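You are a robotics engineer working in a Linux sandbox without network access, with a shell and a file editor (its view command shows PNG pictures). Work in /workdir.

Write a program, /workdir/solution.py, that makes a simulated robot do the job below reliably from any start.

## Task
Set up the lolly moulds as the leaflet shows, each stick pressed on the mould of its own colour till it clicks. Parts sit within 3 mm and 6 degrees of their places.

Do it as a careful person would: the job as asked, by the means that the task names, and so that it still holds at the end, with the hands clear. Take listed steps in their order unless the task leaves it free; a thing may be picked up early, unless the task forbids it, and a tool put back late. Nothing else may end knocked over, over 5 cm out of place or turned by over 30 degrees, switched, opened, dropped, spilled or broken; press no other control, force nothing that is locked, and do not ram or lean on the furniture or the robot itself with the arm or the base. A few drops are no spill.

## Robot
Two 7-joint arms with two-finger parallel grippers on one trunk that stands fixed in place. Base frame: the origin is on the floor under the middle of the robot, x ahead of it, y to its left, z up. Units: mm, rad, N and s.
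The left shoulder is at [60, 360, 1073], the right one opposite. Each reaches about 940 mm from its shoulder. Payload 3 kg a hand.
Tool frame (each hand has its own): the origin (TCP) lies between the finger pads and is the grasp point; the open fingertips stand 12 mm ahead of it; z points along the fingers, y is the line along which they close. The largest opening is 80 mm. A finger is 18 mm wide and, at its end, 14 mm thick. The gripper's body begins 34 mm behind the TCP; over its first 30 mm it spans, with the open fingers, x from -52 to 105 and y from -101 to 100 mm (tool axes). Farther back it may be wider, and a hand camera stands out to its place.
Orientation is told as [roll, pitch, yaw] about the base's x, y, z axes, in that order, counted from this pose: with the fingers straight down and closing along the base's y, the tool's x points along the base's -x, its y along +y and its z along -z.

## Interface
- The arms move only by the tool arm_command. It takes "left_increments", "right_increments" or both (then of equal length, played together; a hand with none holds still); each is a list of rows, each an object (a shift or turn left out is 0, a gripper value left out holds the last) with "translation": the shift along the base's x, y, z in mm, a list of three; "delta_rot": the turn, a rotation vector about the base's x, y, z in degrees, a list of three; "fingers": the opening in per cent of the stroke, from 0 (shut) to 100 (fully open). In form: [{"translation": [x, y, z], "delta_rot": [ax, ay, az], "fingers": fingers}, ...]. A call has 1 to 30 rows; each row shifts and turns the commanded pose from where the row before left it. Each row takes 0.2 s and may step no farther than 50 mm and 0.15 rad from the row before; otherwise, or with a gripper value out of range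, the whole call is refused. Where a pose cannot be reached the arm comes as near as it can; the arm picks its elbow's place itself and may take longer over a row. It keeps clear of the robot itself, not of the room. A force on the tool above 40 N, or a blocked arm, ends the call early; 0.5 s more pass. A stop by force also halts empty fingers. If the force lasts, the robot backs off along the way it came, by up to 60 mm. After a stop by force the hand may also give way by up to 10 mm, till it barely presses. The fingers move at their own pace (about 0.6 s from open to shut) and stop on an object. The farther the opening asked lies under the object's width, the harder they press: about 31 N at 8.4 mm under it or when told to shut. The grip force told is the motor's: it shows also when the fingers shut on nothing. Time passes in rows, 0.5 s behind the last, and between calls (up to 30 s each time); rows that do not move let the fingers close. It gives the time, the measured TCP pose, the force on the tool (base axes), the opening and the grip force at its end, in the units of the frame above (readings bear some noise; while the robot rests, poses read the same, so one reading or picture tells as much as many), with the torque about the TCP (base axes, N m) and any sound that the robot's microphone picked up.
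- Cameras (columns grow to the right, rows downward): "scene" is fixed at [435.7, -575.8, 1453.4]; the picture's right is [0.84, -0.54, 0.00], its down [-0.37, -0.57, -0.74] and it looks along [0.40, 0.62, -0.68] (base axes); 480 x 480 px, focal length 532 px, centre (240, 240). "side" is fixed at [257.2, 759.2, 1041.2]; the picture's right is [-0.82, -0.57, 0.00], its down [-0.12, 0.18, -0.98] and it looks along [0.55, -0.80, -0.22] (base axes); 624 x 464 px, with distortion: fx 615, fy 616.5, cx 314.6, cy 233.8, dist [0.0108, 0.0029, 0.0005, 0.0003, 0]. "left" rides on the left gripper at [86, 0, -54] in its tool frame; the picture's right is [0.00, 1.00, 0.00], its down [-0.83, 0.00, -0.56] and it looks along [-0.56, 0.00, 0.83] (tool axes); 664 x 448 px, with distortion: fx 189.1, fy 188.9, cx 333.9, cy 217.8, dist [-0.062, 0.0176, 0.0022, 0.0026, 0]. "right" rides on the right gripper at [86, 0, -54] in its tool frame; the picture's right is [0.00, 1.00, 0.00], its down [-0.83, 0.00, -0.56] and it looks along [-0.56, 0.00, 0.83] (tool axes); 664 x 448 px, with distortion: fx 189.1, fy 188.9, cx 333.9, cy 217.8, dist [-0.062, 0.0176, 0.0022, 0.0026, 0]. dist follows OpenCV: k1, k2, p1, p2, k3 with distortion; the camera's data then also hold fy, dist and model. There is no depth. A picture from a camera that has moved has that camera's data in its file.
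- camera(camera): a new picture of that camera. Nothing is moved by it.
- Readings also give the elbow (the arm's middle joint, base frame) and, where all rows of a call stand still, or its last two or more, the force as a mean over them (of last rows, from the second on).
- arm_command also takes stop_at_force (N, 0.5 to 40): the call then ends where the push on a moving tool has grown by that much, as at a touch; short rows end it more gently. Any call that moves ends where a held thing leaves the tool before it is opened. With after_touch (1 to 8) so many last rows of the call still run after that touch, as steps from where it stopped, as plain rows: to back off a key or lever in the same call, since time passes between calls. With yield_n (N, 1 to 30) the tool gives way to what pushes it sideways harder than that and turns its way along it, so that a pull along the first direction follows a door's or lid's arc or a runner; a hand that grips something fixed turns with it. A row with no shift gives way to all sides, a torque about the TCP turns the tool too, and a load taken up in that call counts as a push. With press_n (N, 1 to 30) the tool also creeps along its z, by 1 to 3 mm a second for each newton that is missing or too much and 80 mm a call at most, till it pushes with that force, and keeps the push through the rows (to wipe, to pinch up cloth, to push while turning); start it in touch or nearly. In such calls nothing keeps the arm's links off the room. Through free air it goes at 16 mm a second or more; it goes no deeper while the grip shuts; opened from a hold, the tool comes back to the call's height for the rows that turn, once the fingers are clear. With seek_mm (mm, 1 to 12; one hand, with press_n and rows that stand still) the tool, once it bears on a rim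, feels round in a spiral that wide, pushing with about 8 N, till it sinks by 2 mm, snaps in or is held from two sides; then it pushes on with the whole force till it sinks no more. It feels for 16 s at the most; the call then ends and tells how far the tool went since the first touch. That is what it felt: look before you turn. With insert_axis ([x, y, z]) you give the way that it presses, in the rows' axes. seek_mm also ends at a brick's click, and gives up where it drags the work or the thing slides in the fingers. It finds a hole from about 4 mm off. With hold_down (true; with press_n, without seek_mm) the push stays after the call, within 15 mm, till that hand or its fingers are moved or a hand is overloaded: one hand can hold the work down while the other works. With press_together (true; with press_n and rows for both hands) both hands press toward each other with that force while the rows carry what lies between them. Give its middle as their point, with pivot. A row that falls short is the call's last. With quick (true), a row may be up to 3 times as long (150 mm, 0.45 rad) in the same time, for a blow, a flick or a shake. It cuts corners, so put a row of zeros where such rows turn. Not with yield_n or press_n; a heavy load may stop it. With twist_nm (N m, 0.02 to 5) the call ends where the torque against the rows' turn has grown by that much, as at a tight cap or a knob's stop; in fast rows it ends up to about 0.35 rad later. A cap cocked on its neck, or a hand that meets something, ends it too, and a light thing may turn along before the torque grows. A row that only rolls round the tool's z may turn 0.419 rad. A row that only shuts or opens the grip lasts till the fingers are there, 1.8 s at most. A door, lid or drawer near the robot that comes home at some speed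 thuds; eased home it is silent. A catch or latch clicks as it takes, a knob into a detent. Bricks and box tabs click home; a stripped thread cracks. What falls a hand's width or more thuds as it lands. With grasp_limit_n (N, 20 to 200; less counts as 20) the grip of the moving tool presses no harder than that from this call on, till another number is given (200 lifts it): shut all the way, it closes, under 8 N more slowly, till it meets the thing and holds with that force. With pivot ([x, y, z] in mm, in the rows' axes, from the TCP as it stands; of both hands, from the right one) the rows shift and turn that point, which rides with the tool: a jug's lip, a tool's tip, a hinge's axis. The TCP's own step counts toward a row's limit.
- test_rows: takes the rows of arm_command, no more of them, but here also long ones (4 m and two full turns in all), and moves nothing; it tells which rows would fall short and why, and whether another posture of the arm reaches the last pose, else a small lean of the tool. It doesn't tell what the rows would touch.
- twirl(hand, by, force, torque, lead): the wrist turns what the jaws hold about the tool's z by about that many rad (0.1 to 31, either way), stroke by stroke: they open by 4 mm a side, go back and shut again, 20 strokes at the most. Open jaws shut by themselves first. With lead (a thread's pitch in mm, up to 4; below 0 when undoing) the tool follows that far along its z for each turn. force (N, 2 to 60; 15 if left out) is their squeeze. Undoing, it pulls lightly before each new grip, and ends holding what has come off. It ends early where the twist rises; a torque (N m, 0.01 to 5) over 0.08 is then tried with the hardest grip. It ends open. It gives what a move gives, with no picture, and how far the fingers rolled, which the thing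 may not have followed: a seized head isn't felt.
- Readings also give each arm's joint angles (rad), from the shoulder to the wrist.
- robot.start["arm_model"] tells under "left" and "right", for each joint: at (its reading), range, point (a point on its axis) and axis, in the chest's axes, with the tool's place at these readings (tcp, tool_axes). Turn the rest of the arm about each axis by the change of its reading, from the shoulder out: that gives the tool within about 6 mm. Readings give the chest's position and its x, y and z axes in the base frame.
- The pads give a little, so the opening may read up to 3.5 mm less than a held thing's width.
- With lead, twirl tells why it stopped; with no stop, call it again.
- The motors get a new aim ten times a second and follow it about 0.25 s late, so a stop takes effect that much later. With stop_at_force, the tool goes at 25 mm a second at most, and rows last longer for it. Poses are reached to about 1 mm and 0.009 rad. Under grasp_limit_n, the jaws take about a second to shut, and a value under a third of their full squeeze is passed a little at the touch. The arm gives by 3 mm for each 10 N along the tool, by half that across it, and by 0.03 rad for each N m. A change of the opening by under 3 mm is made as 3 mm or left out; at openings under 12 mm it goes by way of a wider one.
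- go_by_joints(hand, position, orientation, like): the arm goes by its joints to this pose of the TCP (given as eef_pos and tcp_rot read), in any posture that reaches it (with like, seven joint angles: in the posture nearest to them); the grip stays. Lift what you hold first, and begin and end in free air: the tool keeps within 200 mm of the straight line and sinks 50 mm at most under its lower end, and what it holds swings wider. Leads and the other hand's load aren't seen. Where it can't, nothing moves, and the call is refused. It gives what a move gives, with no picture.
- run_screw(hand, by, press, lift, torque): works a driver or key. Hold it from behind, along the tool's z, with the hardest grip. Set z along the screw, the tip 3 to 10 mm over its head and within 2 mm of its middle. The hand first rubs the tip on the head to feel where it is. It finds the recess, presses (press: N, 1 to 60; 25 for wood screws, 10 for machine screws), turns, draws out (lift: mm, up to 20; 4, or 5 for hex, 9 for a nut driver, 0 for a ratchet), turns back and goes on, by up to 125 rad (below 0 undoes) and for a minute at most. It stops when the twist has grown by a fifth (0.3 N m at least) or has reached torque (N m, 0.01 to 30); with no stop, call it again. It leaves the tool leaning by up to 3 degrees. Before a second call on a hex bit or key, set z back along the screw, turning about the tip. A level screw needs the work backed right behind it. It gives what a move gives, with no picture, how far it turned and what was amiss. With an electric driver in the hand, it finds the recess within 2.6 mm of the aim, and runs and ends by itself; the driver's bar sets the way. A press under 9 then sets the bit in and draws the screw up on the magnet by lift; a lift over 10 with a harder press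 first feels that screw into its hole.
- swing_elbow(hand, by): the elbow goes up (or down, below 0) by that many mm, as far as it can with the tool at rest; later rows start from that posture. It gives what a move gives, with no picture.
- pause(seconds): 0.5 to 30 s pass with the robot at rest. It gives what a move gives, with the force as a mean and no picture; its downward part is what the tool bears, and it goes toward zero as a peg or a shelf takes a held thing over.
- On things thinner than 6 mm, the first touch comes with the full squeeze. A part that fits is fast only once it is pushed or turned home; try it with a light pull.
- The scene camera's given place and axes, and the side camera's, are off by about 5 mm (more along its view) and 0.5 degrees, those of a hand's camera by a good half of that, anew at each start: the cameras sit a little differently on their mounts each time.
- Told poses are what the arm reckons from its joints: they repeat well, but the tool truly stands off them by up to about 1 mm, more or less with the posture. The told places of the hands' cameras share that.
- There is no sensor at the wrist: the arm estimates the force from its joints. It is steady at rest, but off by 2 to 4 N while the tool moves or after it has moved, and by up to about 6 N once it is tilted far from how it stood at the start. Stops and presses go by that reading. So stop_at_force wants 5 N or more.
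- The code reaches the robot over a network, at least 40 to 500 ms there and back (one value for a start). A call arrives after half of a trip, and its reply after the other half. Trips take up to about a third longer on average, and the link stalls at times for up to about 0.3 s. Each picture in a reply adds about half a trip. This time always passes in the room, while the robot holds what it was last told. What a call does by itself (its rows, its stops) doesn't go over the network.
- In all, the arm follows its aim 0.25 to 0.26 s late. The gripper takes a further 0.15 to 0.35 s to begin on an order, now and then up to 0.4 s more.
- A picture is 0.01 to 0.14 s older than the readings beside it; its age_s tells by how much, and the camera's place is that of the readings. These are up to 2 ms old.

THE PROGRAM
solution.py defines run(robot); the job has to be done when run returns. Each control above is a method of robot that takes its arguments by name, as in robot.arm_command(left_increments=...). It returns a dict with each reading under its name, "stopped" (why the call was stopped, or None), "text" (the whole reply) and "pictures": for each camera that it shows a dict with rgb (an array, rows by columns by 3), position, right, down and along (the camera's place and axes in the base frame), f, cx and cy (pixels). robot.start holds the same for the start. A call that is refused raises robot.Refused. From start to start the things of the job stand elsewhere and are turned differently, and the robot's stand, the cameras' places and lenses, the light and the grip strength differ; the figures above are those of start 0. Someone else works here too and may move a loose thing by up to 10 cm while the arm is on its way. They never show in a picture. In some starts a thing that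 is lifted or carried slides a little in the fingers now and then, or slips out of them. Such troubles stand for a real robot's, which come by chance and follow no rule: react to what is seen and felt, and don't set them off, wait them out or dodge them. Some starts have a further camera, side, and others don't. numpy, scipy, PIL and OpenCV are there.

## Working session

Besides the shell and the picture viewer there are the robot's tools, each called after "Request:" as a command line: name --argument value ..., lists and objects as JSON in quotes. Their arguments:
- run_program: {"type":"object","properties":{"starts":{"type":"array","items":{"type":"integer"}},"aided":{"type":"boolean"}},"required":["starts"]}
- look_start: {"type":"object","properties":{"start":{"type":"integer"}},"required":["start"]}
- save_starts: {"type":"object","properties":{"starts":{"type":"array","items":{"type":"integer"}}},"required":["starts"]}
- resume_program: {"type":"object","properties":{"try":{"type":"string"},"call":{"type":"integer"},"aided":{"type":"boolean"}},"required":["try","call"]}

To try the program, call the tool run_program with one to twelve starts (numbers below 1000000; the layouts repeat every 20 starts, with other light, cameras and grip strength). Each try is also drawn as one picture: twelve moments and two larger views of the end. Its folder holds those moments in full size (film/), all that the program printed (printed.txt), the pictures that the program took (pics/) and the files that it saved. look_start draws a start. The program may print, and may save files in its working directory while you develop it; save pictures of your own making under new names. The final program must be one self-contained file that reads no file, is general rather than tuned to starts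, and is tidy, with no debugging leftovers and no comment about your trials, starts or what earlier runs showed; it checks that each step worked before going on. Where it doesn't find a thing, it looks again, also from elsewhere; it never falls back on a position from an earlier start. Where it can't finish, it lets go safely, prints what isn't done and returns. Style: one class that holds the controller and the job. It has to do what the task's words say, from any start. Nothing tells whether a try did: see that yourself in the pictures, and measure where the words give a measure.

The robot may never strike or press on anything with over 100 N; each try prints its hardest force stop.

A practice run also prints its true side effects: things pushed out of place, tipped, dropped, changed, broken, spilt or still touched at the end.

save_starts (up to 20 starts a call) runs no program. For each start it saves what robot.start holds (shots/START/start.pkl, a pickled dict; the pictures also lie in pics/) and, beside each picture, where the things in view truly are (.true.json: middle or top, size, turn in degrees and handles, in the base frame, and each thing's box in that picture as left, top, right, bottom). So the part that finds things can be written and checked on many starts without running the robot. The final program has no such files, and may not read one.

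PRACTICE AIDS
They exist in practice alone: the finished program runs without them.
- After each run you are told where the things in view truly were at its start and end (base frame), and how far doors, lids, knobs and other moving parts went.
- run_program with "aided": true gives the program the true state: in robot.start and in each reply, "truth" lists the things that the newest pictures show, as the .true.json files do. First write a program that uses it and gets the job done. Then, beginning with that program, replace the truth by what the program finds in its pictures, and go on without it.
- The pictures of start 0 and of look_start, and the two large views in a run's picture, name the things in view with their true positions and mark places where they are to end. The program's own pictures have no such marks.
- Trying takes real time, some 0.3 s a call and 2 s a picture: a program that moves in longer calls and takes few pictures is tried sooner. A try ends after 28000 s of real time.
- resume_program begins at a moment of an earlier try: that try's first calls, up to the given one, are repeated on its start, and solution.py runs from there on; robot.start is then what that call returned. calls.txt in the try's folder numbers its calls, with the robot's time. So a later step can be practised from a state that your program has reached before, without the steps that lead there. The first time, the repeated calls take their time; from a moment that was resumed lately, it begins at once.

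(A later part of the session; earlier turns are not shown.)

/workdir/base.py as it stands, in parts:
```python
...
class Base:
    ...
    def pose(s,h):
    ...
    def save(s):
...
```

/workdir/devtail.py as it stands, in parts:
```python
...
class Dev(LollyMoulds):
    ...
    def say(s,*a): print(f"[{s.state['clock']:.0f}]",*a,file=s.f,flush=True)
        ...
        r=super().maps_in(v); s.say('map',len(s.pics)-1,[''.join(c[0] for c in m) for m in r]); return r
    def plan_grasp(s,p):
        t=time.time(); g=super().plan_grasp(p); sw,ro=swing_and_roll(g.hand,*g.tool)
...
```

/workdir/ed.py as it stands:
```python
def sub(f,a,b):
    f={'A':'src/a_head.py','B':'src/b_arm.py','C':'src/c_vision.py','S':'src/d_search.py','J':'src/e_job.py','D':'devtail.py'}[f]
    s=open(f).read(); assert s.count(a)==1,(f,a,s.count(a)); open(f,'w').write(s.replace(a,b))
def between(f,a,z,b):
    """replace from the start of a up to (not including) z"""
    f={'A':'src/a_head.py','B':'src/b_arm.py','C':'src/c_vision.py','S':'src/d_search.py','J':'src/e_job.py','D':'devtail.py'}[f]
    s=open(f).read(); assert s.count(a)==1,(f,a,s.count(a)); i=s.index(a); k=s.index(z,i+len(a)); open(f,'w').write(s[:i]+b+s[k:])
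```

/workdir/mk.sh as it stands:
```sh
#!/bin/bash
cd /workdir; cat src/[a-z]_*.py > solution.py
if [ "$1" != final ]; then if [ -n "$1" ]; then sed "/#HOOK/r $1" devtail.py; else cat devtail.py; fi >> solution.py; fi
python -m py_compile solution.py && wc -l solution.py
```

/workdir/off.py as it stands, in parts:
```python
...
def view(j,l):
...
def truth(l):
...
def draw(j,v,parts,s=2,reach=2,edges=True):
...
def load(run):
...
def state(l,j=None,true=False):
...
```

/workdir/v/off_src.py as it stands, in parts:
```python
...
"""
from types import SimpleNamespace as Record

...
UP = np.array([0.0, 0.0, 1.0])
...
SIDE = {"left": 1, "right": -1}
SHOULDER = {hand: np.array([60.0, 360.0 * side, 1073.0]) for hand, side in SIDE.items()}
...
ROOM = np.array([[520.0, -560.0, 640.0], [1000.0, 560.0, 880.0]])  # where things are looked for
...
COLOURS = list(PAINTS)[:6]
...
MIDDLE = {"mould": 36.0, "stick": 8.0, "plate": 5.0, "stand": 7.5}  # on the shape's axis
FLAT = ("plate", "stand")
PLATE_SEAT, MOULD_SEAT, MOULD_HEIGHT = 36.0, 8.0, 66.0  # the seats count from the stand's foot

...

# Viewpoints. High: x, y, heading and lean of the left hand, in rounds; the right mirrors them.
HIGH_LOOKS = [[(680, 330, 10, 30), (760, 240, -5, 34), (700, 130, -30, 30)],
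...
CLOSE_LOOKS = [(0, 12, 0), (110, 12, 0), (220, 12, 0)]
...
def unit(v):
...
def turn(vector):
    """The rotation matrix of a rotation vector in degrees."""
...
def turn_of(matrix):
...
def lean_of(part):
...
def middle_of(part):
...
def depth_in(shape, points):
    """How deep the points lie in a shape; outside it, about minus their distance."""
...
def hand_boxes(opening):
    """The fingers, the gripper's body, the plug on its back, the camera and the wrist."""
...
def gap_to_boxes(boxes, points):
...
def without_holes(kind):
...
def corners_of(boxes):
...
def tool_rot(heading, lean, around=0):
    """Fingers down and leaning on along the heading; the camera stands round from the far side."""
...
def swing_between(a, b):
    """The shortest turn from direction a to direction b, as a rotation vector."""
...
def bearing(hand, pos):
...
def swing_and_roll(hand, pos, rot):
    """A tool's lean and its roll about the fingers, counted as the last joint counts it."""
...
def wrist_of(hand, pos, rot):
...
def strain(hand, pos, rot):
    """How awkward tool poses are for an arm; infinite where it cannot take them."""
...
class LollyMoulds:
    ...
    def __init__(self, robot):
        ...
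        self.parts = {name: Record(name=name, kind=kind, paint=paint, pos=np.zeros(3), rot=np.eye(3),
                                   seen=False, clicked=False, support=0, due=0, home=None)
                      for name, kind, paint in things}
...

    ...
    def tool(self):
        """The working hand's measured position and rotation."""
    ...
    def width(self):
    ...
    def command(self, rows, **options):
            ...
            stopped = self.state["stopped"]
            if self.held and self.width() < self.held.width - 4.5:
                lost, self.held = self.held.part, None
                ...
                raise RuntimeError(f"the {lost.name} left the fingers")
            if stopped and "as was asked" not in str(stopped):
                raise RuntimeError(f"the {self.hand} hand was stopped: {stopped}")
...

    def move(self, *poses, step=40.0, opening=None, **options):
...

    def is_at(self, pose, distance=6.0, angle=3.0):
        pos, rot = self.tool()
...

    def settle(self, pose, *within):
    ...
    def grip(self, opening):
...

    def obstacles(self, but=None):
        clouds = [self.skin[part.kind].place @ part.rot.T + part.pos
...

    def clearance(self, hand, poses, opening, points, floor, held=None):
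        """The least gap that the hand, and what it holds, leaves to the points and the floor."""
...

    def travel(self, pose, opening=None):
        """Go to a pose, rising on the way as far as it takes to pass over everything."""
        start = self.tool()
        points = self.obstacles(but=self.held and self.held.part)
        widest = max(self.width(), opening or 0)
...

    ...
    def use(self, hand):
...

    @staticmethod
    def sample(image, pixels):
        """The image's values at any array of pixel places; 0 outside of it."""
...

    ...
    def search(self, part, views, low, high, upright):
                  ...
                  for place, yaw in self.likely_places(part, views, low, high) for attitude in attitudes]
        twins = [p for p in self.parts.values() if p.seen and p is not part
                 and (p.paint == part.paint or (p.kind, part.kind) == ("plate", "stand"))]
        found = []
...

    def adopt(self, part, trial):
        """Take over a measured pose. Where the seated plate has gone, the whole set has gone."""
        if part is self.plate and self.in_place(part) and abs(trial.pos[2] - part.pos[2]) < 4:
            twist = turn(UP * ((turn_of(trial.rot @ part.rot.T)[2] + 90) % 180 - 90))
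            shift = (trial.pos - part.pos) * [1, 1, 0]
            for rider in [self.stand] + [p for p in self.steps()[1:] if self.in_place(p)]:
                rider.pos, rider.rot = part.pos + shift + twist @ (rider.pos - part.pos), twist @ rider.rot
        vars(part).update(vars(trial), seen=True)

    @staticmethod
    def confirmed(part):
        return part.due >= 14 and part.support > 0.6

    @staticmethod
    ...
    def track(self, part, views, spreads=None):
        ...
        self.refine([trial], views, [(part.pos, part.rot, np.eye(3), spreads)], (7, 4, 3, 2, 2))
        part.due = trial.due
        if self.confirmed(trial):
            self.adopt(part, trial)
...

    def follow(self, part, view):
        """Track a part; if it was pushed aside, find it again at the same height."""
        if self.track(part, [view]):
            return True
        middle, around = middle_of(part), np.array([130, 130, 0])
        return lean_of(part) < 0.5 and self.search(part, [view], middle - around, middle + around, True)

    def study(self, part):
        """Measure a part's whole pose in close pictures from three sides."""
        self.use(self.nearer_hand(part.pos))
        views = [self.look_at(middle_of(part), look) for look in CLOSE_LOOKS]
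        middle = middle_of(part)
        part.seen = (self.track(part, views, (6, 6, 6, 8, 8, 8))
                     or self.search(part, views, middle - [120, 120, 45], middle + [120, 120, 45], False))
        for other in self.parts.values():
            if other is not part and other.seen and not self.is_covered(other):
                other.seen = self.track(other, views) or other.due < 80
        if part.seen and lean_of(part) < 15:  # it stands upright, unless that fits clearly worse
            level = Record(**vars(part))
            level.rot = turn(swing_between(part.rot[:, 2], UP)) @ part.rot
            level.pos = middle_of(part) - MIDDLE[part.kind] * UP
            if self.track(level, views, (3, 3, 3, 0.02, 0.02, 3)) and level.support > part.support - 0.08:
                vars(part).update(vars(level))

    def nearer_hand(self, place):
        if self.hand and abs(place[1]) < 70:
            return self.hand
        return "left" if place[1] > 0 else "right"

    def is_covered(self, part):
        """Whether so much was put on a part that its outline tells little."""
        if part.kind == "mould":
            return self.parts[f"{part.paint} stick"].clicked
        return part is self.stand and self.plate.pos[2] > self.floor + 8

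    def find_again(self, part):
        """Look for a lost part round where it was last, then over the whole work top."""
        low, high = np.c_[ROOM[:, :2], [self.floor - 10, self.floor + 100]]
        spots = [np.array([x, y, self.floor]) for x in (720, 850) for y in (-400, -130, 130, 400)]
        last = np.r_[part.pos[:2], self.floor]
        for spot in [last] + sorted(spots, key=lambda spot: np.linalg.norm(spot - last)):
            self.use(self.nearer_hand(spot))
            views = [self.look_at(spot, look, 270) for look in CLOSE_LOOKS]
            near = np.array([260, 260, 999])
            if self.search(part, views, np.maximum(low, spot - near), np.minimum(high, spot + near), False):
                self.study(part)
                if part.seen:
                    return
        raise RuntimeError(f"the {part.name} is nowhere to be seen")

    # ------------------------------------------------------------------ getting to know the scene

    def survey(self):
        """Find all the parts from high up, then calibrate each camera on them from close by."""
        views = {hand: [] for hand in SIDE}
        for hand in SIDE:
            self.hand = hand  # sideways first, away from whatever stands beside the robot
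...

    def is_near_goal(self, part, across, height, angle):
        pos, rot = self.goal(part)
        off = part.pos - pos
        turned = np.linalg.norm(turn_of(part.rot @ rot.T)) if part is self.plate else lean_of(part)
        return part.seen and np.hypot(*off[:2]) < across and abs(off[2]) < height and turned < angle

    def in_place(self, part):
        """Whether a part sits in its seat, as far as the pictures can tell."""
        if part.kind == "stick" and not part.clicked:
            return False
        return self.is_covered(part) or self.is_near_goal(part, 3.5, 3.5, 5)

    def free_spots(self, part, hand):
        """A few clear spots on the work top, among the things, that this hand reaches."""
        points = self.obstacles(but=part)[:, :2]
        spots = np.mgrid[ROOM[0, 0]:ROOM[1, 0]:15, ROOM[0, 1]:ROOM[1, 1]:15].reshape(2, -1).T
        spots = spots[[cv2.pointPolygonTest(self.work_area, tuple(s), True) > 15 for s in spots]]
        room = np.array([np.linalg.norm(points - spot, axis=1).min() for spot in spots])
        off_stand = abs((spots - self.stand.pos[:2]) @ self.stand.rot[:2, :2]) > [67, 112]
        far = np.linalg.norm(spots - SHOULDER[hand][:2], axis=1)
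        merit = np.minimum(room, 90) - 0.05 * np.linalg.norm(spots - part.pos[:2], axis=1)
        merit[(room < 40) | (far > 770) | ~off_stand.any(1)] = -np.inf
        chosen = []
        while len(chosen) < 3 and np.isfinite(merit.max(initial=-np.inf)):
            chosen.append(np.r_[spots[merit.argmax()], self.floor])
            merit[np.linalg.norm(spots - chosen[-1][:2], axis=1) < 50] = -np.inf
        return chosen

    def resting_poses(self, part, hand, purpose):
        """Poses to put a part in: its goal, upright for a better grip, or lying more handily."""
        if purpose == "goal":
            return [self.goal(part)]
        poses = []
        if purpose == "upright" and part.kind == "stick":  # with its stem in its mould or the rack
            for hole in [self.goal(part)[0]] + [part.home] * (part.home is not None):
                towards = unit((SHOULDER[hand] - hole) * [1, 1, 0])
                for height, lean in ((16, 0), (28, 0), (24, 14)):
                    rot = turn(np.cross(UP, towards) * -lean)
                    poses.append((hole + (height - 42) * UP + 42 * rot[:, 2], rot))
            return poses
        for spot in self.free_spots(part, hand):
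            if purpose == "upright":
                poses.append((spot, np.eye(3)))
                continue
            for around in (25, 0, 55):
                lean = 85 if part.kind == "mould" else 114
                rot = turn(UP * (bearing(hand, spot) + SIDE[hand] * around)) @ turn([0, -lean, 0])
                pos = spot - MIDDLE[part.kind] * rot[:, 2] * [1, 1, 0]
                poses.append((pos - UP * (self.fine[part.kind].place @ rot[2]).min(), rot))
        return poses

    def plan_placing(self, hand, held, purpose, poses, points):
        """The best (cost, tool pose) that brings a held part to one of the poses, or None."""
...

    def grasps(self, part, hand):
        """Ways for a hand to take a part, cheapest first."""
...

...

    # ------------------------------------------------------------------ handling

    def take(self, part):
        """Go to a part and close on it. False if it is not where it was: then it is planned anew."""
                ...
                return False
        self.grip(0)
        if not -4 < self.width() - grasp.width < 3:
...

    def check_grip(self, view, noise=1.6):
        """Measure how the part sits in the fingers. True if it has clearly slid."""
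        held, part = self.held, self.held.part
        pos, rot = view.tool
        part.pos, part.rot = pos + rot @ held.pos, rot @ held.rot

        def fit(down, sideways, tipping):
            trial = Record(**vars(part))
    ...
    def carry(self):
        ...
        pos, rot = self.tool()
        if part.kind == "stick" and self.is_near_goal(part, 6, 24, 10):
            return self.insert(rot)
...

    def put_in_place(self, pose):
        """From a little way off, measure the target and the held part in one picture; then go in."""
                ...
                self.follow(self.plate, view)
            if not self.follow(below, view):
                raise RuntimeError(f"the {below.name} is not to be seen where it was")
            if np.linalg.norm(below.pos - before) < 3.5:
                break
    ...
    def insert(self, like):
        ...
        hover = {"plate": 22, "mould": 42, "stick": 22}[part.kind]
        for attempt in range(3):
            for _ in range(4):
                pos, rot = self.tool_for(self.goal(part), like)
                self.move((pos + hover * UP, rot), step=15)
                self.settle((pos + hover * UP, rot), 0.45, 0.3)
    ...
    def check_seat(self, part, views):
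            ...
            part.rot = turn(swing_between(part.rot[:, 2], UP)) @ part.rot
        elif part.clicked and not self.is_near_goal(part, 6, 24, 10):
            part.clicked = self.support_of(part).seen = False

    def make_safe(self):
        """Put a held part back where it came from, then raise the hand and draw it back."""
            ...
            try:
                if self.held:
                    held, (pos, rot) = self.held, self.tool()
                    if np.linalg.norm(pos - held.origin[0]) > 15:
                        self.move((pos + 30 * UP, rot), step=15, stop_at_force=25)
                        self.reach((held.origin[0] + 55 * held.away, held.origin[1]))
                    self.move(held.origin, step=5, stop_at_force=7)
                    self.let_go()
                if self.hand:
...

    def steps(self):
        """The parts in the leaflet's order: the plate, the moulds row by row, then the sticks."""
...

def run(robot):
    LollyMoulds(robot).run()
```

```bash
cd /workdir; cp -r src v/src_013; cat > e1.py <<'E'
from ed import *
between('A','PLATE_SEAT, MOULD_SEAT, MOULD_HEIGHT','# Viewpoints.','''PLATE_SEAT, MOULD_SEAT = 36.0, 8.0  # above the stand's foot
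MOULD_HEIGHT, STEM_LENGTH = 66.0, 42.0

# Where a part may be held: height on its axis, width there, opening for it and a cost.
HOLDS = {
    "plate": [(23, 50, 66, 0)],
    "mould": [(57, 37.6, 52, 0), (57, 37.6, 45, 4), (45, 35.6, 46, 6), (20, 31, 42, 12)],
    "stick": [(22, 17.6, 34, 0), (22, 17.6, 26, 4), (2, 42.8, 52, 25), (-26, 6.4, 18, 30)],
}
# A fallen part may also be held end to end; the last figure is how far from its axis.
END_HOLDS = {"mould": (33, 66, 78, 25, 11), "stick": (-0.5, 6.5, 20, 25, 22.5)}
# Where a part is put, best first: in its place, upright for a better grip, or lying more handily.
PURPOSES = ("goal", "upright", "lying")
MAX_TRIES = 14  # for each part

''')
sub('B','''                                   seen=False, clicked=False, support=0, due=0, home=None)''',
'''                                   seen=False, clicked=False, support=0, due=0, home=None,
                                   tries=0, searches=0, failed_grasps=[])''')
between('B','''            if self.held and self.width() < self.held.width - 4.5:''','''            if stopped and "as was asked"''','''            if self.held:
                held, (pos, rot) = self.held, self.tool()
                held.part.pos, held.part.rot = pos + rot @ held.pos, rot @ held.rot
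                if "left the tool" in str(stopped) or self.width() < max(held.width - 4.5, 1.5):
                    held.part.seen, self.held = False, None
                    raise RuntimeError(f"the {held.part.name} left the fingers")
''')
sub('B','''    def is_at(self, pose, distance''','''    def feel_towards(self, pose, step, force):
        """Move until the pose or a touch, and tell how far short the hand has stayed."""
        for _ in range(2):  # the force is only an estimate: a touch has to be felt twice
            if self.move(pose, step=step, stop_at_force=force) or self.is_at(pose, 4.5):
                break
        return np.linalg.norm(self.tool()[0] - pose[0])

    def is_at(self, pose, distance''')
between('B','    def obstacles(self, but=None):','    def clearance(','''    def cloud(self, part):
        return self.skin[part.kind].place @ part.rot.T + part.pos

    def obstacles(self, *but):
        clouds = [self.cloud(part) for part in self.parts.values()
                  if part.seen and not any(part is other for other in but)]
        return np.concatenate(clouds + [self.rack])

''')
sub('B','points = self.obstacles(but=self.held and self.held.part)','points = self.obstacles(self.held and self.held.part)')

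sub('S','''        part.due = trial.due
''','''        part.due, part.support = trial.due, trial.support
''')
between('S','    def follow(self, part, view):','    def nearer_hand','''    def follow(self, part, view):
        """Track a part; if it was pushed aside, find it again at the same height."""
        if self.track(part, [view]):
            return True
        middle, around = middle_of(part), np.array([130, 130, 0])
        return lean_of(part) < 0.5 and self.search(part, [view], middle - around, middle + around, True)

    def study(self, part):
        """Measure a part's whole pose in close pictures from three sides."""
        self.use(self.nearer_hand(part.pos))
        views = [self.look_at(middle_of(part), look) for look in CLOSE_LOOKS]
        middle, around, rival = middle_of(part), np.array([120, 120, 45]), Record(**vars(part))
        part.seen = self.track(part, views, (6, 6, 6, 8, 8, 8))
        if not (part.seen and part.support > 0.8):
            rival.name, was_seen, part.seen = part.name, part.seen, False
            if self.search(rival, views, middle - around, middle + around, False) and (
                    not was_seen or rival.support > part.support):
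                vars(part).update(vars(rival))
            part.seen = part.seen or was_seen
        if part.seen and lean_of(part) < 15:  # it stands upright, unless that fits clearly worse
            level = Record(**vars(part))
            level.rot = turn(swing_between(part.rot[:, 2], UP)) @ part.rot
            level.pos = middle_of(part) - MIDDLE[part.kind] * UP
            if self.track(level, views, (3, 3, 3, 0.02, 0.02, 3)) and level.support > part.support - 0.08:
                vars(part).update(vars(level))
        for other in self.parts.values():
            if other is not part and other.seen and not self.is_covered(other):
                other.seen = self.track(other, views) or other.due < 80 or other.support > 0.4

''')
E
python e1.py; cat > t14.py <<'E'
from off import *
import sys
L=load('013_start5')
for i,n in ((93,'orange mould'),(93,'purple mould'),(128,'yellow mould')):
    j=state(L[i-1]); 
    for k in range(0,i): 
        if k%6==0: view(j,L[k])
    vs=[view(j,L[k]) for k in (i-2,i-1,i)]
    p=j.parts[n]; print(n,p.seen,p.pos.round(1),lean_of(p),truth(L[i]).get(n,[0])[0]); print(j.track(p,vs),p.support,p.due)
    if n=='orange mould': save('v/a.png',np.vstack([draw(j,v,[p],2)[100:700,200:1100] for v in vs[:2]]))
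E
python t14.py
```

```text
orange mould True [820.7  31.2 738.6] 0.0 [821.  32. 738.]
False 0.5642458100558659 179
purple mould False [777.9 231.7 743.2] 84.98753900759792 [757. 258. 714.]
True 0.9821428571428571 168
yellow mould False [827.9 188.1 743.6] 85.06730627289848 [795. 184. 714.]
True 0.8571428571428571 28
```

View /workdir/v/a.png

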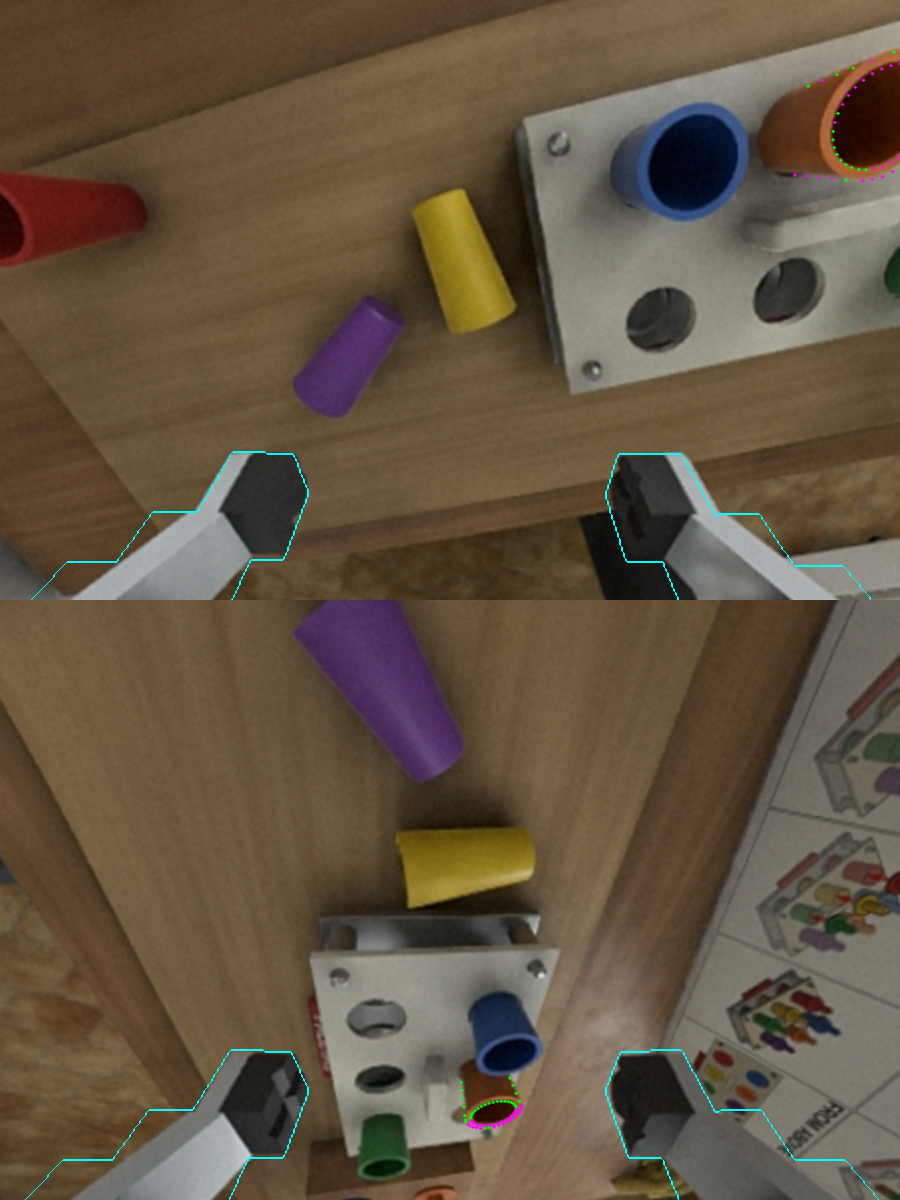

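```bash
cd /workdir; cat > e2.py <<'E'
from ed import *
between('S','        middle, around, rival = middle_of(part)','        if part.seen and lean_of(part) < 15','''        middle, around, rival = middle_of(part), np.array([120, 120, 45]), Record(**vars(part))
        part.seen = self.track(part, views, (6, 6, 6, 8, 8, 8))
        support = part.support * part.seen
        if support < 0.8 and self.search(rival, views, middle - around, middle + around, False):
            if rival.support > support:
                self.adopt(part, rival)
''')
sub('S','twins = [p for p in self.parts.values() if p.seen and p is not part\n','twins = [p for p in self.parts.values() if p.seen and p.name != part.name\n')
sub('S','''        return part.due >= 14 and part.support > 0.6''','''        return bool(part.due >= 14 and part.support > 0.6)''')
sub('S','''            return self.parts[f"{part.paint} stick"].clicked
''','''            return any(self.mould_round(self.parts[f"{colour} stick"]) is part for colour in COLOURS)
''')
sub('S','''    def is_covered(self, part):''','''    def mould_round(self, part):
        """The mould that a stick's stem has entered, if any. Such a mould clings to the stick."""
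        if part.kind == "stick" and part.seen and lean_of(part) < 40:
            for mould in (self.parts[f"{colour} mould"] for colour in COLOURS):
                tip = (part.pos - STEM_LENGTH * part.rot[:, 2] - mould.pos) @ mould.rot
                if np.hypot(*tip[:2]) < 15 and 0 < tip[2] < MOULD_HEIGHT - 5:
                    return mould
        return None

    def is_covered(self, part):''')
between('S','    def find_again(self, part):','    # ------------------------------------------------------------------ getting','''    def find_again(self, part):
        """Look for a lost part round where it was last, then over the whole work top."""
        low, high = np.c_[ROOM[:, :2], [self.floor - 10, self.floor + 110]]
        spots = [np.array([x, y, self.floor]) for x in (720, 850) for y in (-400, -130, 130, 400)]
        last, near = np.r_[part.pos[:2], self.floor], np.array([260, 260, 999])
        best = Record(**vars(part))
        for spot in [last] + sorted(spots, key=lambda spot: np.linalg.norm(spot - last)):
            self.use(self.nearer_hand(spot))
            views = [self.look_at(spot, look, 270) for look in CLOSE_LOOKS]
            if self.search(part, views, np.maximum(low, spot - near), np.minimum(high, spot + near), False):
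                self.study(part)
                if part.seen and (not best.seen or part.support > best.support):
                    best = Record(**vars(part))
                part.seen = False
            if best.seen and best.support > 0.72:
                break
        vars(part).update(vars(best), searches=0 if best.seen else part.searches + 1)
        if self.mould_round(part):
            self.mould_round(part).seen = True

''')

sub('J','''        if part.kind == "stick" and not part.clicked:
            return False
        return self.is_covered(part) or self.is_near_goal(part, 3.5, 3.5, 5)''','''        pos, rot = self.goal(part)
        off = part.pos - pos
        turned = np.linalg.norm(turn_of(part.rot @ rot.T)) if part is self.plate else lean_of(part)
        return (part.seen and (part.clicked or part.kind != "stick")
                and np.hypot(*off[:2]) < 3.5 and abs(off[2]) < 3.5 and turned < 5)''')
between('J','    def is_near_goal(','    def in_place','')
between('J','    def free_spots(','    def plan_placing','''    def free_spots(self, part, hand):
        """A few clear spots on the work top, among the things, that this hand reaches."""
        points = self.obstacles(part)[:, :2]
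        spots = np.mgrid[ROOM[0, 0]:ROOM[1, 0]:15, ROOM[0, 1]:ROOM[1, 1]:15].reshape(2, -1).T
        spots = spots[[cv2.pointPolygonTest(self.work_area, tuple(s), True) > 15 for s in spots]]
        room = np.array([np.linalg.norm(points - spot, axis=1).min() for spot in spots])
        off_stand = abs((spots - self.stand.pos[:2]) @ self.stand.rot[:2, :2]) > [67, 112]
        far = np.linalg.norm(spots - SHOULDER[hand][:2], axis=1)
        merit = np.minimum(room, 90) - 0.05 * np.linalg.norm(spots - part.pos[:2], axis=1)
        for fallen in self.steps():
            if fallen.seen and fallen is not part and lean_of(fallen) > 40:
                merit -= np.maximum(160 - np.linalg.norm(spots - fallen.pos[:2], axis=1), 0)
        merit[(room < 40) | (far > 770) | ~off_stand.any(1)] = -np.inf
        chosen = []
        while len(chosen) < 3 and np.isfinite(merit.max(initial=-np.inf)):
            chosen.append(np.r_[spots[merit.argmax()], self.floor])
            merit[np.linalg.norm(spots - chosen[-1][:2], axis=1) < 50] = -np.inf
        return chosen

    def resting_poses(self, part, hand, purpose):
        """The poses that a part could be put in for one of the purposes."""
        if purpose == "goal":
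            return [self.goal(part)]
        poses = []
        if part is self.plate:
            return poses
        if purpose == "upright" and part.kind == "stick":  # with its stem in its mould or the rack
            holes = [self.goal(part)[0]] * bool(self.in_place(self.support_of(part)))
            if part.home is not None and np.linalg.norm(part.pos - part.home) > 5:
                holes.append(part.home)
            for hole in holes:
                towards = unit((SHOULDER[hand] - hole) * [1, 1, 0])
                for height, lean in ((20, 0), (28, 0), (26, 14)):
                    rot = turn(np.cross(UP, towards) * -lean)
                    poses.append((hole + height * UP + STEM_LENGTH * (rot[:, 2] - UP), rot))
            return poses
        for spot in self.free_spots(part, hand):
            if purpose == "upright":
                poses.append((spot, np.eye(3)))
                continue
            for around in (25, 0, 55):
                lean = 85 if part.kind == "mould" else 114
                rot = turn(UP * (bearing(hand, spot) + SIDE[hand] * around)) @ turn([0, -lean, 0])
                pos = spot - MIDDLE[part.kind] * rot[:, 2] * [1, 1, 0]
                poses.append((pos - UP * (self.fine[part.kind].place @ rot[2]).min(), rot))
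        return poses

''')
between('J','    def grasps(self, part, hand):','    # ------------------------------------------------------------------ handling','''    def grasps(self, part):
        """All the ways for a hand to take a part, cheapest first."""
        standing = lean_of(part) < 40 or part.kind in FLAT
        leans = np.array([22, 28, 34, 15, 8, 0, 42]) if standing else np.arange(-140, 141, 8)
        spins = np.arange(0, 360, 180 if part.kind in FLAT else 8 if standing else 10)
        spins, leans = (grid.ravel() for grid in np.meshgrid(spins, leans))
        across = part.rot @ tool_rot(spins, leans)
        families = [(*hold, back, across, leans) for hold in HOLDS[part.kind]
                    for back in ((0,) if standing else (0, 4, 8))]
        if not standing:
            for roll in (-90, 90):
                endwise = part.rot @ tool_rot(np.arange(0, 360, 6), 90, roll)
                families.append((*END_HOLDS[part.kind], endwise, np.full(len(endwise), roll)))
        grasps = []
        for hand, (height, width, opening, cost, back, rots, leans) in product(SIDE, families):
            places = part.pos + height * part.rot[:, 2] - back * rots[:, :, 2]
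            costs = strain(hand, places, rots) + 0.3 * abs(leans - 22) + cost + back
            costs += 6 * (hand != self.hand) + 30 * abs(rots[:, 2, 1])
            for failed in part.failed_grasps:
                costs += 25 * (np.linalg.norm(rots - failed, axis=(1, 2)) < 0.6)
            for k in np.flatnonzero(np.isfinite(costs) & (rots[:, 2, 2] < -0.55)):
                along = standing and part.kind not in FLAT
                away = part.rot[:, 2] if along else unit(UP - rots[k, 2, 1] * rots[k, :, 1])
                grasps.append(Record(
                    part=part, hand=hand, cost=costs[k], tool=(places[k], rots[k]), away=away,
                    pos=(part.pos - places[k]) @ rots[k], rot=rots[k].T @ part.rot, width=width,
                    opening=opening, by_top=height > 21 and back < 10,
                    style=(hand, height, back, leans[k])))
        own = self.cloud(part)
        floor, fits = min(self.floor, own[:, 2].min()), {}
        for grasp in grasps:
            key = (*grasp.style[1:], grasp.opening)
            if key not in fits or part.kind in FLAT:
                fits[key] = self.clearance(grasp.hand, [grasp.tool], grasp.opening, own, -np.inf) > 1.2
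            lowest = (corners_of(hand_boxes(grasp.opening)) @ grasp.tool[1][2]).min() + grasp.tool[0][2]
            grasp.fits = fits[key] and lowest > floor + 1.2
        return sorted((grasp for grasp in grasps if grasp.fits), key=lambda grasp: grasp.cost)

    def room_for(self, grasp, points):
        """The gap to the points that a grasp and the way to it leave."""
        pos, rot = grasp.tool
        path = [(pos + rise * grasp.away, rot) for rise in (0, 15, 35, 70)]
        return self.clearance(grasp.hand, path, grasp.opening, points, self.floor - 10, enough=2)

    def plan_grasp(self, part, purposes):
        """A grasp that is free and in reach and lets the part be put where it is of most use."""
        points, grasps, gaps = self.obstacles(part), self.grasps(part), {}
        for purpose in purposes:
            poses = {hand: self.resting_poses(part, hand, purpose) for hand in SIDE}
            placings, options = {}, []
            for number, grasp in enumerate(grasps):
                if len(options) >= 12 and grasp.cost > min(option[0] for option in options):
                    break
                if number not in gaps:
                    gaps[number] = self.room_for(grasp, points)
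                if gaps[number] < 2:
                    continue
                if grasp.style not in placings or part is self.plate:
                    placings[grasp.style] = self.plan_placing(
                        grasp.hand, grasp, purpose, poses[grasp.hand], points)
                if placings[grasp.style]:
                    cost = grasp.cost + placings[grasp.style][0] + 2 * max(9 - gaps[number], 0)
                    options.append((cost, grasp))
            for _, grasp in sorted(options, key=lambda option: option[0])[:25]:
                pos, rot = grasp.tool
                self.use(grasp.hand)
                if self.can_reach((pos + 75 * grasp.away, rot), grasp.tool):
                    grasp.purposes = purposes
                    return grasp
        return None

    def in_the_way(self, part):
        """The fewest loose things that have to go before a part can be taken."""
        loose = [p for p in self.steps() if p.seen and p is not part and not self.in_place(p)]
        fixed, clouds = self.obstacles(part, *loose), [self.cloud(other) for other in loose]
        options = [[other for other, cloud in zip(loose, clouds) if self.room_for(grasp, cloud) < 2]
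                   for grasp in self.grasps(part)[::3] if self.room_for(grasp, fixed) > 3]
        return min(filter(None, options), key=len, default=[])

    def next_grasp(self):
        """What to take next: a part of the leaflet's first open step, or what is in its way."""
        for stage in self.stages():
            due = [part for part in stage if part.seen and part.tries < MAX_TRIES
                   and not self.in_place(part)
                   and (part is self.plate or self.in_place(self.support_of(part)))]
            for part in sorted(due, key=lambda part: len(part.failed_grasps)):
                if grasp := self.plan_grasp(part, PURPOSES):
                    return grasp
            for other in (other for part in due for other in self.in_the_way(part)):
                if other.tries < MAX_TRIES and (grasp := self.plan_grasp(other, PURPOSES[1:])):
                    return grasp
        return None

''')
between('J','    def take(self, part):','    def check_grip','''    def take(self, grasp):
        """Go to a part and close on it. False if it is not where it was: then it is planned anew."""
        part, (pos, rot) = grasp.part, grasp.tool
        planned = Record(**vars(part))
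        ahead = unit(rot[:, 0] * [1, 1, 0])
        for rise, back in ((75, 15), (30, 0), (0, 0)):
            shift = part.pos - planned.pos
            twist = part.rot @ planned.rot.T if part.kind in FLAT else np.eye(3)
            pose = (pos + shift + rise * grasp.away - back * ahead, twist @ rot)
            if back:
                self.travel(pose, opening=grasp.opening)
            elif rise:
                self.move(pose, step=25)
            elif self.feel_towards(pose, 10, 9) > 4.5:
                raise RuntimeError(f"the hand met something on its way to the {part.name}")
            if not self.state["stopped"]:
                self.settle(pose, 2, 1.5)
            view = self.look()
            before = Record(**vars(part))
            part.seen = free = self.follow(part, view)
            if back:
                for other in self.parts.values():
                    near = other.seen and np.linalg.norm(other.pos - part.pos) < 190
                    if near and other is not part and not self.is_covered(other):
                        if not self.track(other, [view]) and other.due > 40:
                            self.follow(other, view)
                free = free and self.room_for(grasp, self.obstacles(part)) > 1
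            turned = np.linalg.norm(turn_of(part.rot @ before.rot.T)) * (part.kind in FLAT)
            if not free or np.linalg.norm(part.pos - before.pos) > 3.5 or turned > 3:
                self.move((pose[0] + (75 - rise) * grasp.away, pose[1]), step=20)
                return False
        self.grip(0)
        if not -4 < self.width() - grasp.width < 3:
            self.grip(grasp.opening)
            raise RuntimeError(f"the fingers did not close well on the {part.name}")
        pos, rot = grasp.origin = self.tool()
        grasp.pos = np.where([1, 0, 1], (part.pos - pos) @ rot, grasp.pos)  # the fingers centre it
        grasp.rot, grasp.width = rot.T @ part.rot, self.width()
        self.held = grasp
        return True

''')
sub('J','''        pos, rot = view.tool
        part.pos, part.rot = pos + rot @ held.pos, rot @ held.rot

''','''        pos, rot = view.tool

''')
sub('J','''        held.part.pos, held.part.rot = pos + rot @ held.pos, rot @ held.rot
        self.grip''','''        self.grip''')
between('J','''        if part.kind == "stick" and self.is_near_goal(part, 6, 24, 10):''','    def put_in_place','''        if self.mould_round(part) is self.support_of(part):
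            return self.insert(rot)
        if self.feel_towards((pos + 12 * held.away, rot), 6, 22) > 4.5:
            raise RuntimeError(f"the {part.name} is caught")
        self.move((pos + 60 * held.away, rot), step=25)
        self.check_grip(self.look())
        points = self.obstacles(part)
        for purpose in held.purposes:
            poses = self.resting_poses(part, self.hand, purpose)
            while poses:
                plan = self.plan_placing(self.hand, held, purpose, poses, points)
                if plan and self.can_reach((plan[1][0] + 50 * UP, plan[1][1]), plan[1]):
                    return self.put_in_place(plan[1]) if purpose == "goal" else self.put_aside(plan[1])
                poses = poses[1:] if plan else []
        raise RuntimeError(f"the {part.name} cannot be put anywhere as it is held")

    def put_aside(self, pose):
        held, part = self.held, self.held.part
        rest = (pose[0] + pose[1] @ held.pos, pose[1] @ held.rot)
        self.reach((pose[0] + 35 * UP, pose[1]))
        if self.check_grip(self.look()):
            pose = self.tool_for(rest, pose[1])
            self.move((pose[0] + 30 * UP, pose[1]), step=15)
        self.feel_towards(pose, 6, 6)
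        self.let_go()
        self.study(part)

''')
sub('J','''        points = self.obstacles(but=part)
        for rise in range''','''        points = self.obstacles(part)
        for rise in range''')
sub('J','''            if not self.follow(below, view):
''','''            if not self.follow(below, view):
                below.seen = False
''')
sub('J','''        for attempt in range(3):
            for _ in range(4):''','''        for attempt in range(3):
            if self.mould_round(part):  # lifting the stick would lift the mould
                hover = np.clip(part.pos[2] - self.goal(part)[0][2] + 2, 2, 22)
            for _ in range(4):''')
between('J','''        elif part.clicked and not self.is_near_goal''','''    def make_safe''','''        elif part.clicked and part.seen and not self.mould_round(part):
            part.clicked = self.support_of(part).seen = False

''')
sub('J','''                if self.held:
                    held, (pos, rot) = self.held, self.tool()
''','''                if self.held and self.mould_round(self.held.part):
                    self.let_go()
                if self.held:
                    held, (pos, rot) = self.held, self.tool()
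''')
sub('J','''                    self.move(held.origin, step=5, stop_at_force=7)''','''                    self.feel_towards(held.origin, 5, 7)''')
between('J','    def steps(self):','def run(robot):','''    def stages(self):
        """The leaflet's steps: the plate, the back and the front row of moulds, then of sticks."""
        rows = list(self.slots)[:3], list(self.slots)[3:]
        return [[self.plate]] + [[self.parts[f"{colour} {kind}"] for colour in row]
                                 for kind in ("mould", "stick") for row in rows]

    def steps(self):
        return sum(self.stages(), [])

    def inspect(self):
        """Look the set over from three sides. True if all that was in place still is."""
        placed = [part for part in self.steps() if self.in_place(part)]
        self.use(self.hand or "left")
        views = [self.look_at(self.stand.pos + 70 * UP, look) for look in CLOSE_LOOKS]
        for part in placed:
            if not self.is_covered(part):
                self.check_seat(part, views)
        return all(self.in_place(part) for part in placed)

    def advance(self):
        """Find what has got lost, then move one part on. False when nothing more can be done."""
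        grasp = None
        try:
            for part in reversed(self.parts.values()):
                if not part.seen and part.searches < 2:
                    self.find_again(part)
                    return True
            grasp = self.next_grasp()
            if not grasp:
                return not self.inspect()
            grasp.part.tries += 1
            if self.take(grasp):
                self.carry()
        except (RuntimeError, self.robot.Refused) as trouble:
            print(f"Trouble: {trouble}.")
            self.make_safe()
            if grasp and grasp.part.seen:  # it was not a slip, so the grasp may be to blame
                grasp.part.failed_grasps.append(grasp.tool[1])
                grasp.part.seen = False
        return True

    def run(self):
        try:
            self.survey()
            self.read_leaflet()
            for _ in range(120):
                if not self.advance():
                    break
        except (RuntimeError, self.robot.Refused) as trouble:
            print(f"Trouble: {trouble}.")
        self.make_safe()
        left = [part.name for part in self.steps() if not self.in_place(part)]
        if left or not self.slots:
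            print("Not done:", ", ".join(left) if self.slots else "the whole set")
        else:
            print("Done: the plate, six moulds and six sticks are in place.")


''')
sub('A','from types import','from itertools import product\nfrom types import')
between('B','    def clearance(','    def travel','''    def clearance(self, hand, poses, opening, points, floor, held=None, enough=-np.inf):
        """The least gap that the hand, and what it holds, leaves to the points and the floor."""
        boxes = hand_boxes(opening)
        corners = corners_of(boxes).reshape(-1, 3)
        gap = np.inf
        for pos, rot in poses:
            wrist = wrist_of(hand, pos, rot)
            local = (points[points[:, 2] > pos[2] - 130] - pos) @ rot
            close = local[np.abs(local[:, :2]).max(1, initial=0) < 135]
            gap = min(gap, gap_to_boxes(boxes, close).min(initial=30),
                      np.linalg.norm(points - wrist, axis=1).min(initial=999) - 62,
                      min((corners @ rot[2]).min() + pos[2], wrist[2] - 62) - floor)
            if held:
                depth = depth_in(without_holes(held.part.kind), (local - held.pos) @ held.rot)
                gap = min(gap, -depth.max(initial=-30))
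            if gap < 0:
                break
        return gap

''')
sub('B',', held=None, enough=-np.inf)',', held=None)')
sub('J',', self.floor - 10, enough=2)',', self.floor - 12)')
E
python e2.py && ./mk.sh final; grep -n "is_near_goal\|but=" src/*.py
```

```text
1398 solution.py
```

```bash
cd /workdir; cat > e3.py <<'E'
from ed import *
between('J','    def in_place(self, part):','    def free_spots','''    def is_seated(self, part):
        """Whether a part sat in its seat when it was last measured."""
        pos, rot = self.goal(part)
        off = part.pos - pos
        turned = np.linalg.norm(turn_of(part.rot @ rot.T)) if part is self.plate else lean_of(part)
        return bool(np.hypot(*off[:2]) < 3.5 and abs(off[2]) < 3.5 and turned < 5)

    def in_place(self, part):
        return part.seen and (part.clicked or part.kind != "stick") and self.is_seated(part)

''')
between('S','    def adopt(self, part, trial):','    @staticmethod\n    def confirmed','''    def adopt(self, part, trial):
        """Take over a measured pose. Where the seated plate has gone, the whole set has gone."""
        if part.kind in FLAT and trial.rot[:, 0] @ part.rot[:, 0] < 0:  # both ends look alike
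            trial.rot = trial.rot @ turn(UP * 180)
        if part is self.plate and self.is_seated(part) and abs(trial.pos[2] - part.pos[2]) < 4:
            twist = turn(UP * turn_of(trial.rot @ part.rot.T)[2])
            centre = np.r_[trial.pos[:2], part.pos[2]]
            riders = [p for p in self.steps()[1:] if self.is_seated(self.mould_round(p) or p)]
            for rider in riders + [self.stand]:
                rider.pos, rider.rot = centre + twist @ (rider.pos - part.pos), twist @ rider.rot
        vars(part).update(vars(trial), seen=True)

''')
sub('J','''holes = [self.goal(part)[0]] * bool(self.in_place(self.support_of(part)))''','''holes = [self.goal(part)[0]] if self.in_place(self.support_of(part)) else []''')
between('D','    def plan_grasp(s,p):','    def follow','''    def plan_grasp(s,p,pu):
        t=time.time(); g=super().plan_grasp(p,pu)
        if not g: s.say('PLAN',p.name,p.pos.round(),f'lean {lean_of(p):.0f} NONE {time.time()-t:.1f}s'); return g
        sw,ro=swing_and_roll(g.hand,*g.tool)
        s.say('PLAN',p.name,p.pos.round(),f'lean {lean_of(p):.0f}',pu[0],[x if isinstance(x,str) else int(x) for x in g.style],'open',g.opening,f'roll {ro:.0f} tilt {np.linalg.norm(sw):.0f} {time.time()-t:.1f}s'); return g
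    def in_the_way(s,p):
        t=time.time(); r=super().in_the_way(p); s.say('WAY',p.name,[q.name for q in r],f'{time.time()-t:.1f}s'); return r
    def find_again(s,p):
        super().find_again(p)
        if not p.seen: s.say('NOT FOUND',p.name)
''')
E
python e3.py && ./mk.sh && cat > t15.py <<'E'
"""coverage of grasp planning for fallen parts"""
from off import *
import sys
rng=np.random.default_rng(int(sys.argv[2]))
l=pickle.load(open('v/s6.pkl','rb'))[154]
slots=l['slots']; homes={n:q['home'] for n,q in l['parts'].items()}
def scene(k):
    j=state(l); j.hand='left'; j.can_reach=lambda *a:True; j.use=lambda h:None
    j.stand.pos=np.array([785,33,730.]); j.stand.rot=np.eye(3); j.plate.pos=j.stand.pos+36*UP; j.plate.rot=np.eye(3)
    for i,p in enumerate(j.steps()):
        p.seen=True; p.failed_grasps=[]; p.tries=0; p.clicked=i<k and p.kind=='stick'
        if i: p.rot=np.eye(3); p.pos=j.goal(p)[0] if i<k else homes[p.name].copy()
    return j
def inside(j,p):
    c=j.fine[p.kind].place@p.rot.T+p.pos
    for o in j.parts.values():
        if o is not p and depth_in(without_holes(o.kind) if o.kind!='plate' else [('box',0,0,-36,5,67,112),('box',0,0,5,28,7,25)],(c-o.pos)@o.rot).max()>-0.5: return True
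    lo,hi=j.rack.min(0),j.rack.max(0)
    return ((c[:,:2]>lo[:2]).all(1)&(c[:,:2]<hi[:2]).all(1)&(c[:,2]<hi[2]-.5)).any()
res=[]
kind=sys.argv[1]
for n in range(int(sys.argv[3])):
    k=rng.integers(1,7)+(6 if kind=='stick' else 0); j=scene(k); p=j.steps()[k]; g=j.goal(p)[0]
    while True:
        s=rng.uniform(0,1)**2; xy=p.home[:2]*(1-s)+g[:2]*s+rng.normal(size=2)*25
        p.rot=turn(UP*rng.uniform(0,360))@turn([0,85 if kind=='mould' else 115,0])
        ok=False
        lo,hi=j.rack.min(0),j.rack.max(0)
        z=hi[2] if (xy>lo[:2]).all() and (xy<hi[:2]).all() else 771 if (abs(xy-[785,33])<[67,112]).all() else 730
        p.pos=np.r_[xy,z]-MIDDLE[kind]*p.rot[:,2]*[1,1,0]-UP*(j.fine[kind].place@p.rot[2]).min()
        if not inside(j,p): break
    t=time.time(); gr=j.plan_grasp(p,PURPOSES); t1=time.time()-t
    w=None if gr else [q.name for q in j.in_the_way(p)]
    print(k,xy.round(),round(z),gr and [x if isinstance(x,str) else int(x) for x in gr.style],gr and round(j.room_for(gr,j.obstacles(p)),1),w,f'{t1:.0f}s {time.time()-t-t1:.0f}s',flush=True)
E
(OMP_NUM_THREADS=1 timeout 500 python t15.py mould 1 24 > v/c1.txt 2>&1 &  OMP_NUM_THREADS=1 timeout 500 python t15.py stick 1 24 > v/c2.txt 2>&1; wait); cat v/c1.txt; echo; cat v/c2.txt
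```

```text
1476 solution.py
3 [845. 273.] 730 ['left', 57, 8, 60] 3.3 None 0s 0s
4 [798. 377.] 730 ['left', 57, 8, -36] 13.5 None 0s 0s
3 [878. 276.] 730 None None ['green mould', 'red mould'] 0s 0s
5 [856. 216.] 730 ['left', 57, 0, -52] 11.1 None 1s 0s
3 [869. 284.] 730 None None ['yellow mould'] 0s 0s
3 [840. 268.] 730 ['left', 20, 8, -100] 2.1 None 0s 0s
3 [813. 243.] 730 ['left', 57, 8, -52] 4.0 None 0s 0s
1 [804. 199.] 730 None None ['orange mould', 'yellow mould'] 0s 0s
6 [868. 370.] 730 ['left', 57, 0, 100] 15.8 None 1s 0s
2 [828. 280.] 730 ['left', 57, 8, 84] 5.9 None 1s 0s
4 [819. 355.] 730 ['left', 33, 11, 90] 12.0 None 0s 0s
4 [765. 368.] 730 ['left', 20, 4, -76] 12.9 None 1s 0s
3 [872. 277.] 730 None None ['yellow mould'] 0s 0s
1 [799. 177.] 730 None None ['orange mould'] 1s 0s
4 [810. 287.] 730 ['left', 57, 8, -92] 9.0 None 1s 0s
1 [810. 172.] 730 ['left', 33, 11, 90] 3.4 None 0s 0s
1 [782. 210.] 730 ['left', 57, 4, -76] 5.4 None 1s 0s
2 [782. 195.] 730 ['left', 45, 8, -108] 4.9 None 1s 0s
5 [867. 262.] 730 ['left', 57, 8, 108] 9.9 None 1s 0s
5 [877. 194.] 730 ['left', 57, 4, 68] 5.8 None 0s 0s
6 [817. 244.] 730 ['left', 57, 8, -44] 9.4 None 1s 0s
4 [769. 398.] 730 ['left', 57, 8, 76] 4.0 None 1s 0s
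6 [784. 193.] 730 ['left', 57, 8, -84] 5.3 None 1s 0s
4 [767. 376.] 730 ['left', 57, 0, -36] 15.0 None 1s 0s

9 [ 719. -111.] 730 ['right', 0, 22, 90] 7.2 None 1s 0s
10 [ 796. -305.] 781 ['right', 22, 8, 92] 4.0 None 2s 0s
9 [ 738. -148.] 781 ['left', 22, 8, 68] 2.3 None 6s 0s
11 [ 708. -304.] 781 ['right', 22, 8, -68] 2.7 None 2s 0s
9 [ 726. -148.] 781 ['left', 22, 8, -76] 2.2 None 3s 0s
9 [ 700. -215.] 781 ['right', 22, 8, 92] 3.6 None 3s 0s
9 [ 720. -199.] 781 ['right', 22, 8, -76] 3.0 None 4s 0s
10 [ 780. -290.] 781 ['right', 22, 8, 76] 2.3 None 2s 0s
12 [ 825. -246.] 781 ['right', 22, 8, -68] 2.3 None 2s 0s
12 [ 786. -105.] 730 None None [] 1s 0s
12 [ 764. -209.] 781 ['right', 22, 8, 92] 3.8 None 3s 0s
11 [ 714. -298.] 781 ['right', 22, 8, 68] 3.0 None 2s 0s
11 [ 716. -270.] 781 ['right', 22, 8, 68] 2.8 None 3s 0s
8 [ 792. -171.] 781 ['right', 22, 8, 116] 7.6 None 2s 0s
10 [ 800. -307.] 781 ['right', 22, 8, 108] 6.1 None 2s 0s
10 [ 790. -319.] 781 ['right', 22, 8, -92] 4.6 None 2s 0s
12 [ 764. -228.] 781 ['right', 22, 8, 92] 3.7 None 2s 0s
11 [ 708. -271.] 781 ['right', 22, 8, 84] 3.4 None 3s 0s
7 [ 712. -220.] 781 ['right', 22, 8, -84] 2.2 None 3s 0s
11 [ 712. -300.] 781 ['right', 22, 8, 92] 4.3 None 2s 0s
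12 [ 790. -181.] 781 ['left', 22, 8, -68] 2.8 None 3s 0s
11 [ 690. -311.] 781 ['right', 22, 8, 68] 3.2 None 3s 0s
12 [ 786. -204.] 781 ['right', 22, 8, -68] 2.6 None 2s 0s
8 [ 806. -163.] 781 ['right', 22, 8, 116] 7.5 None 3s 0s
```

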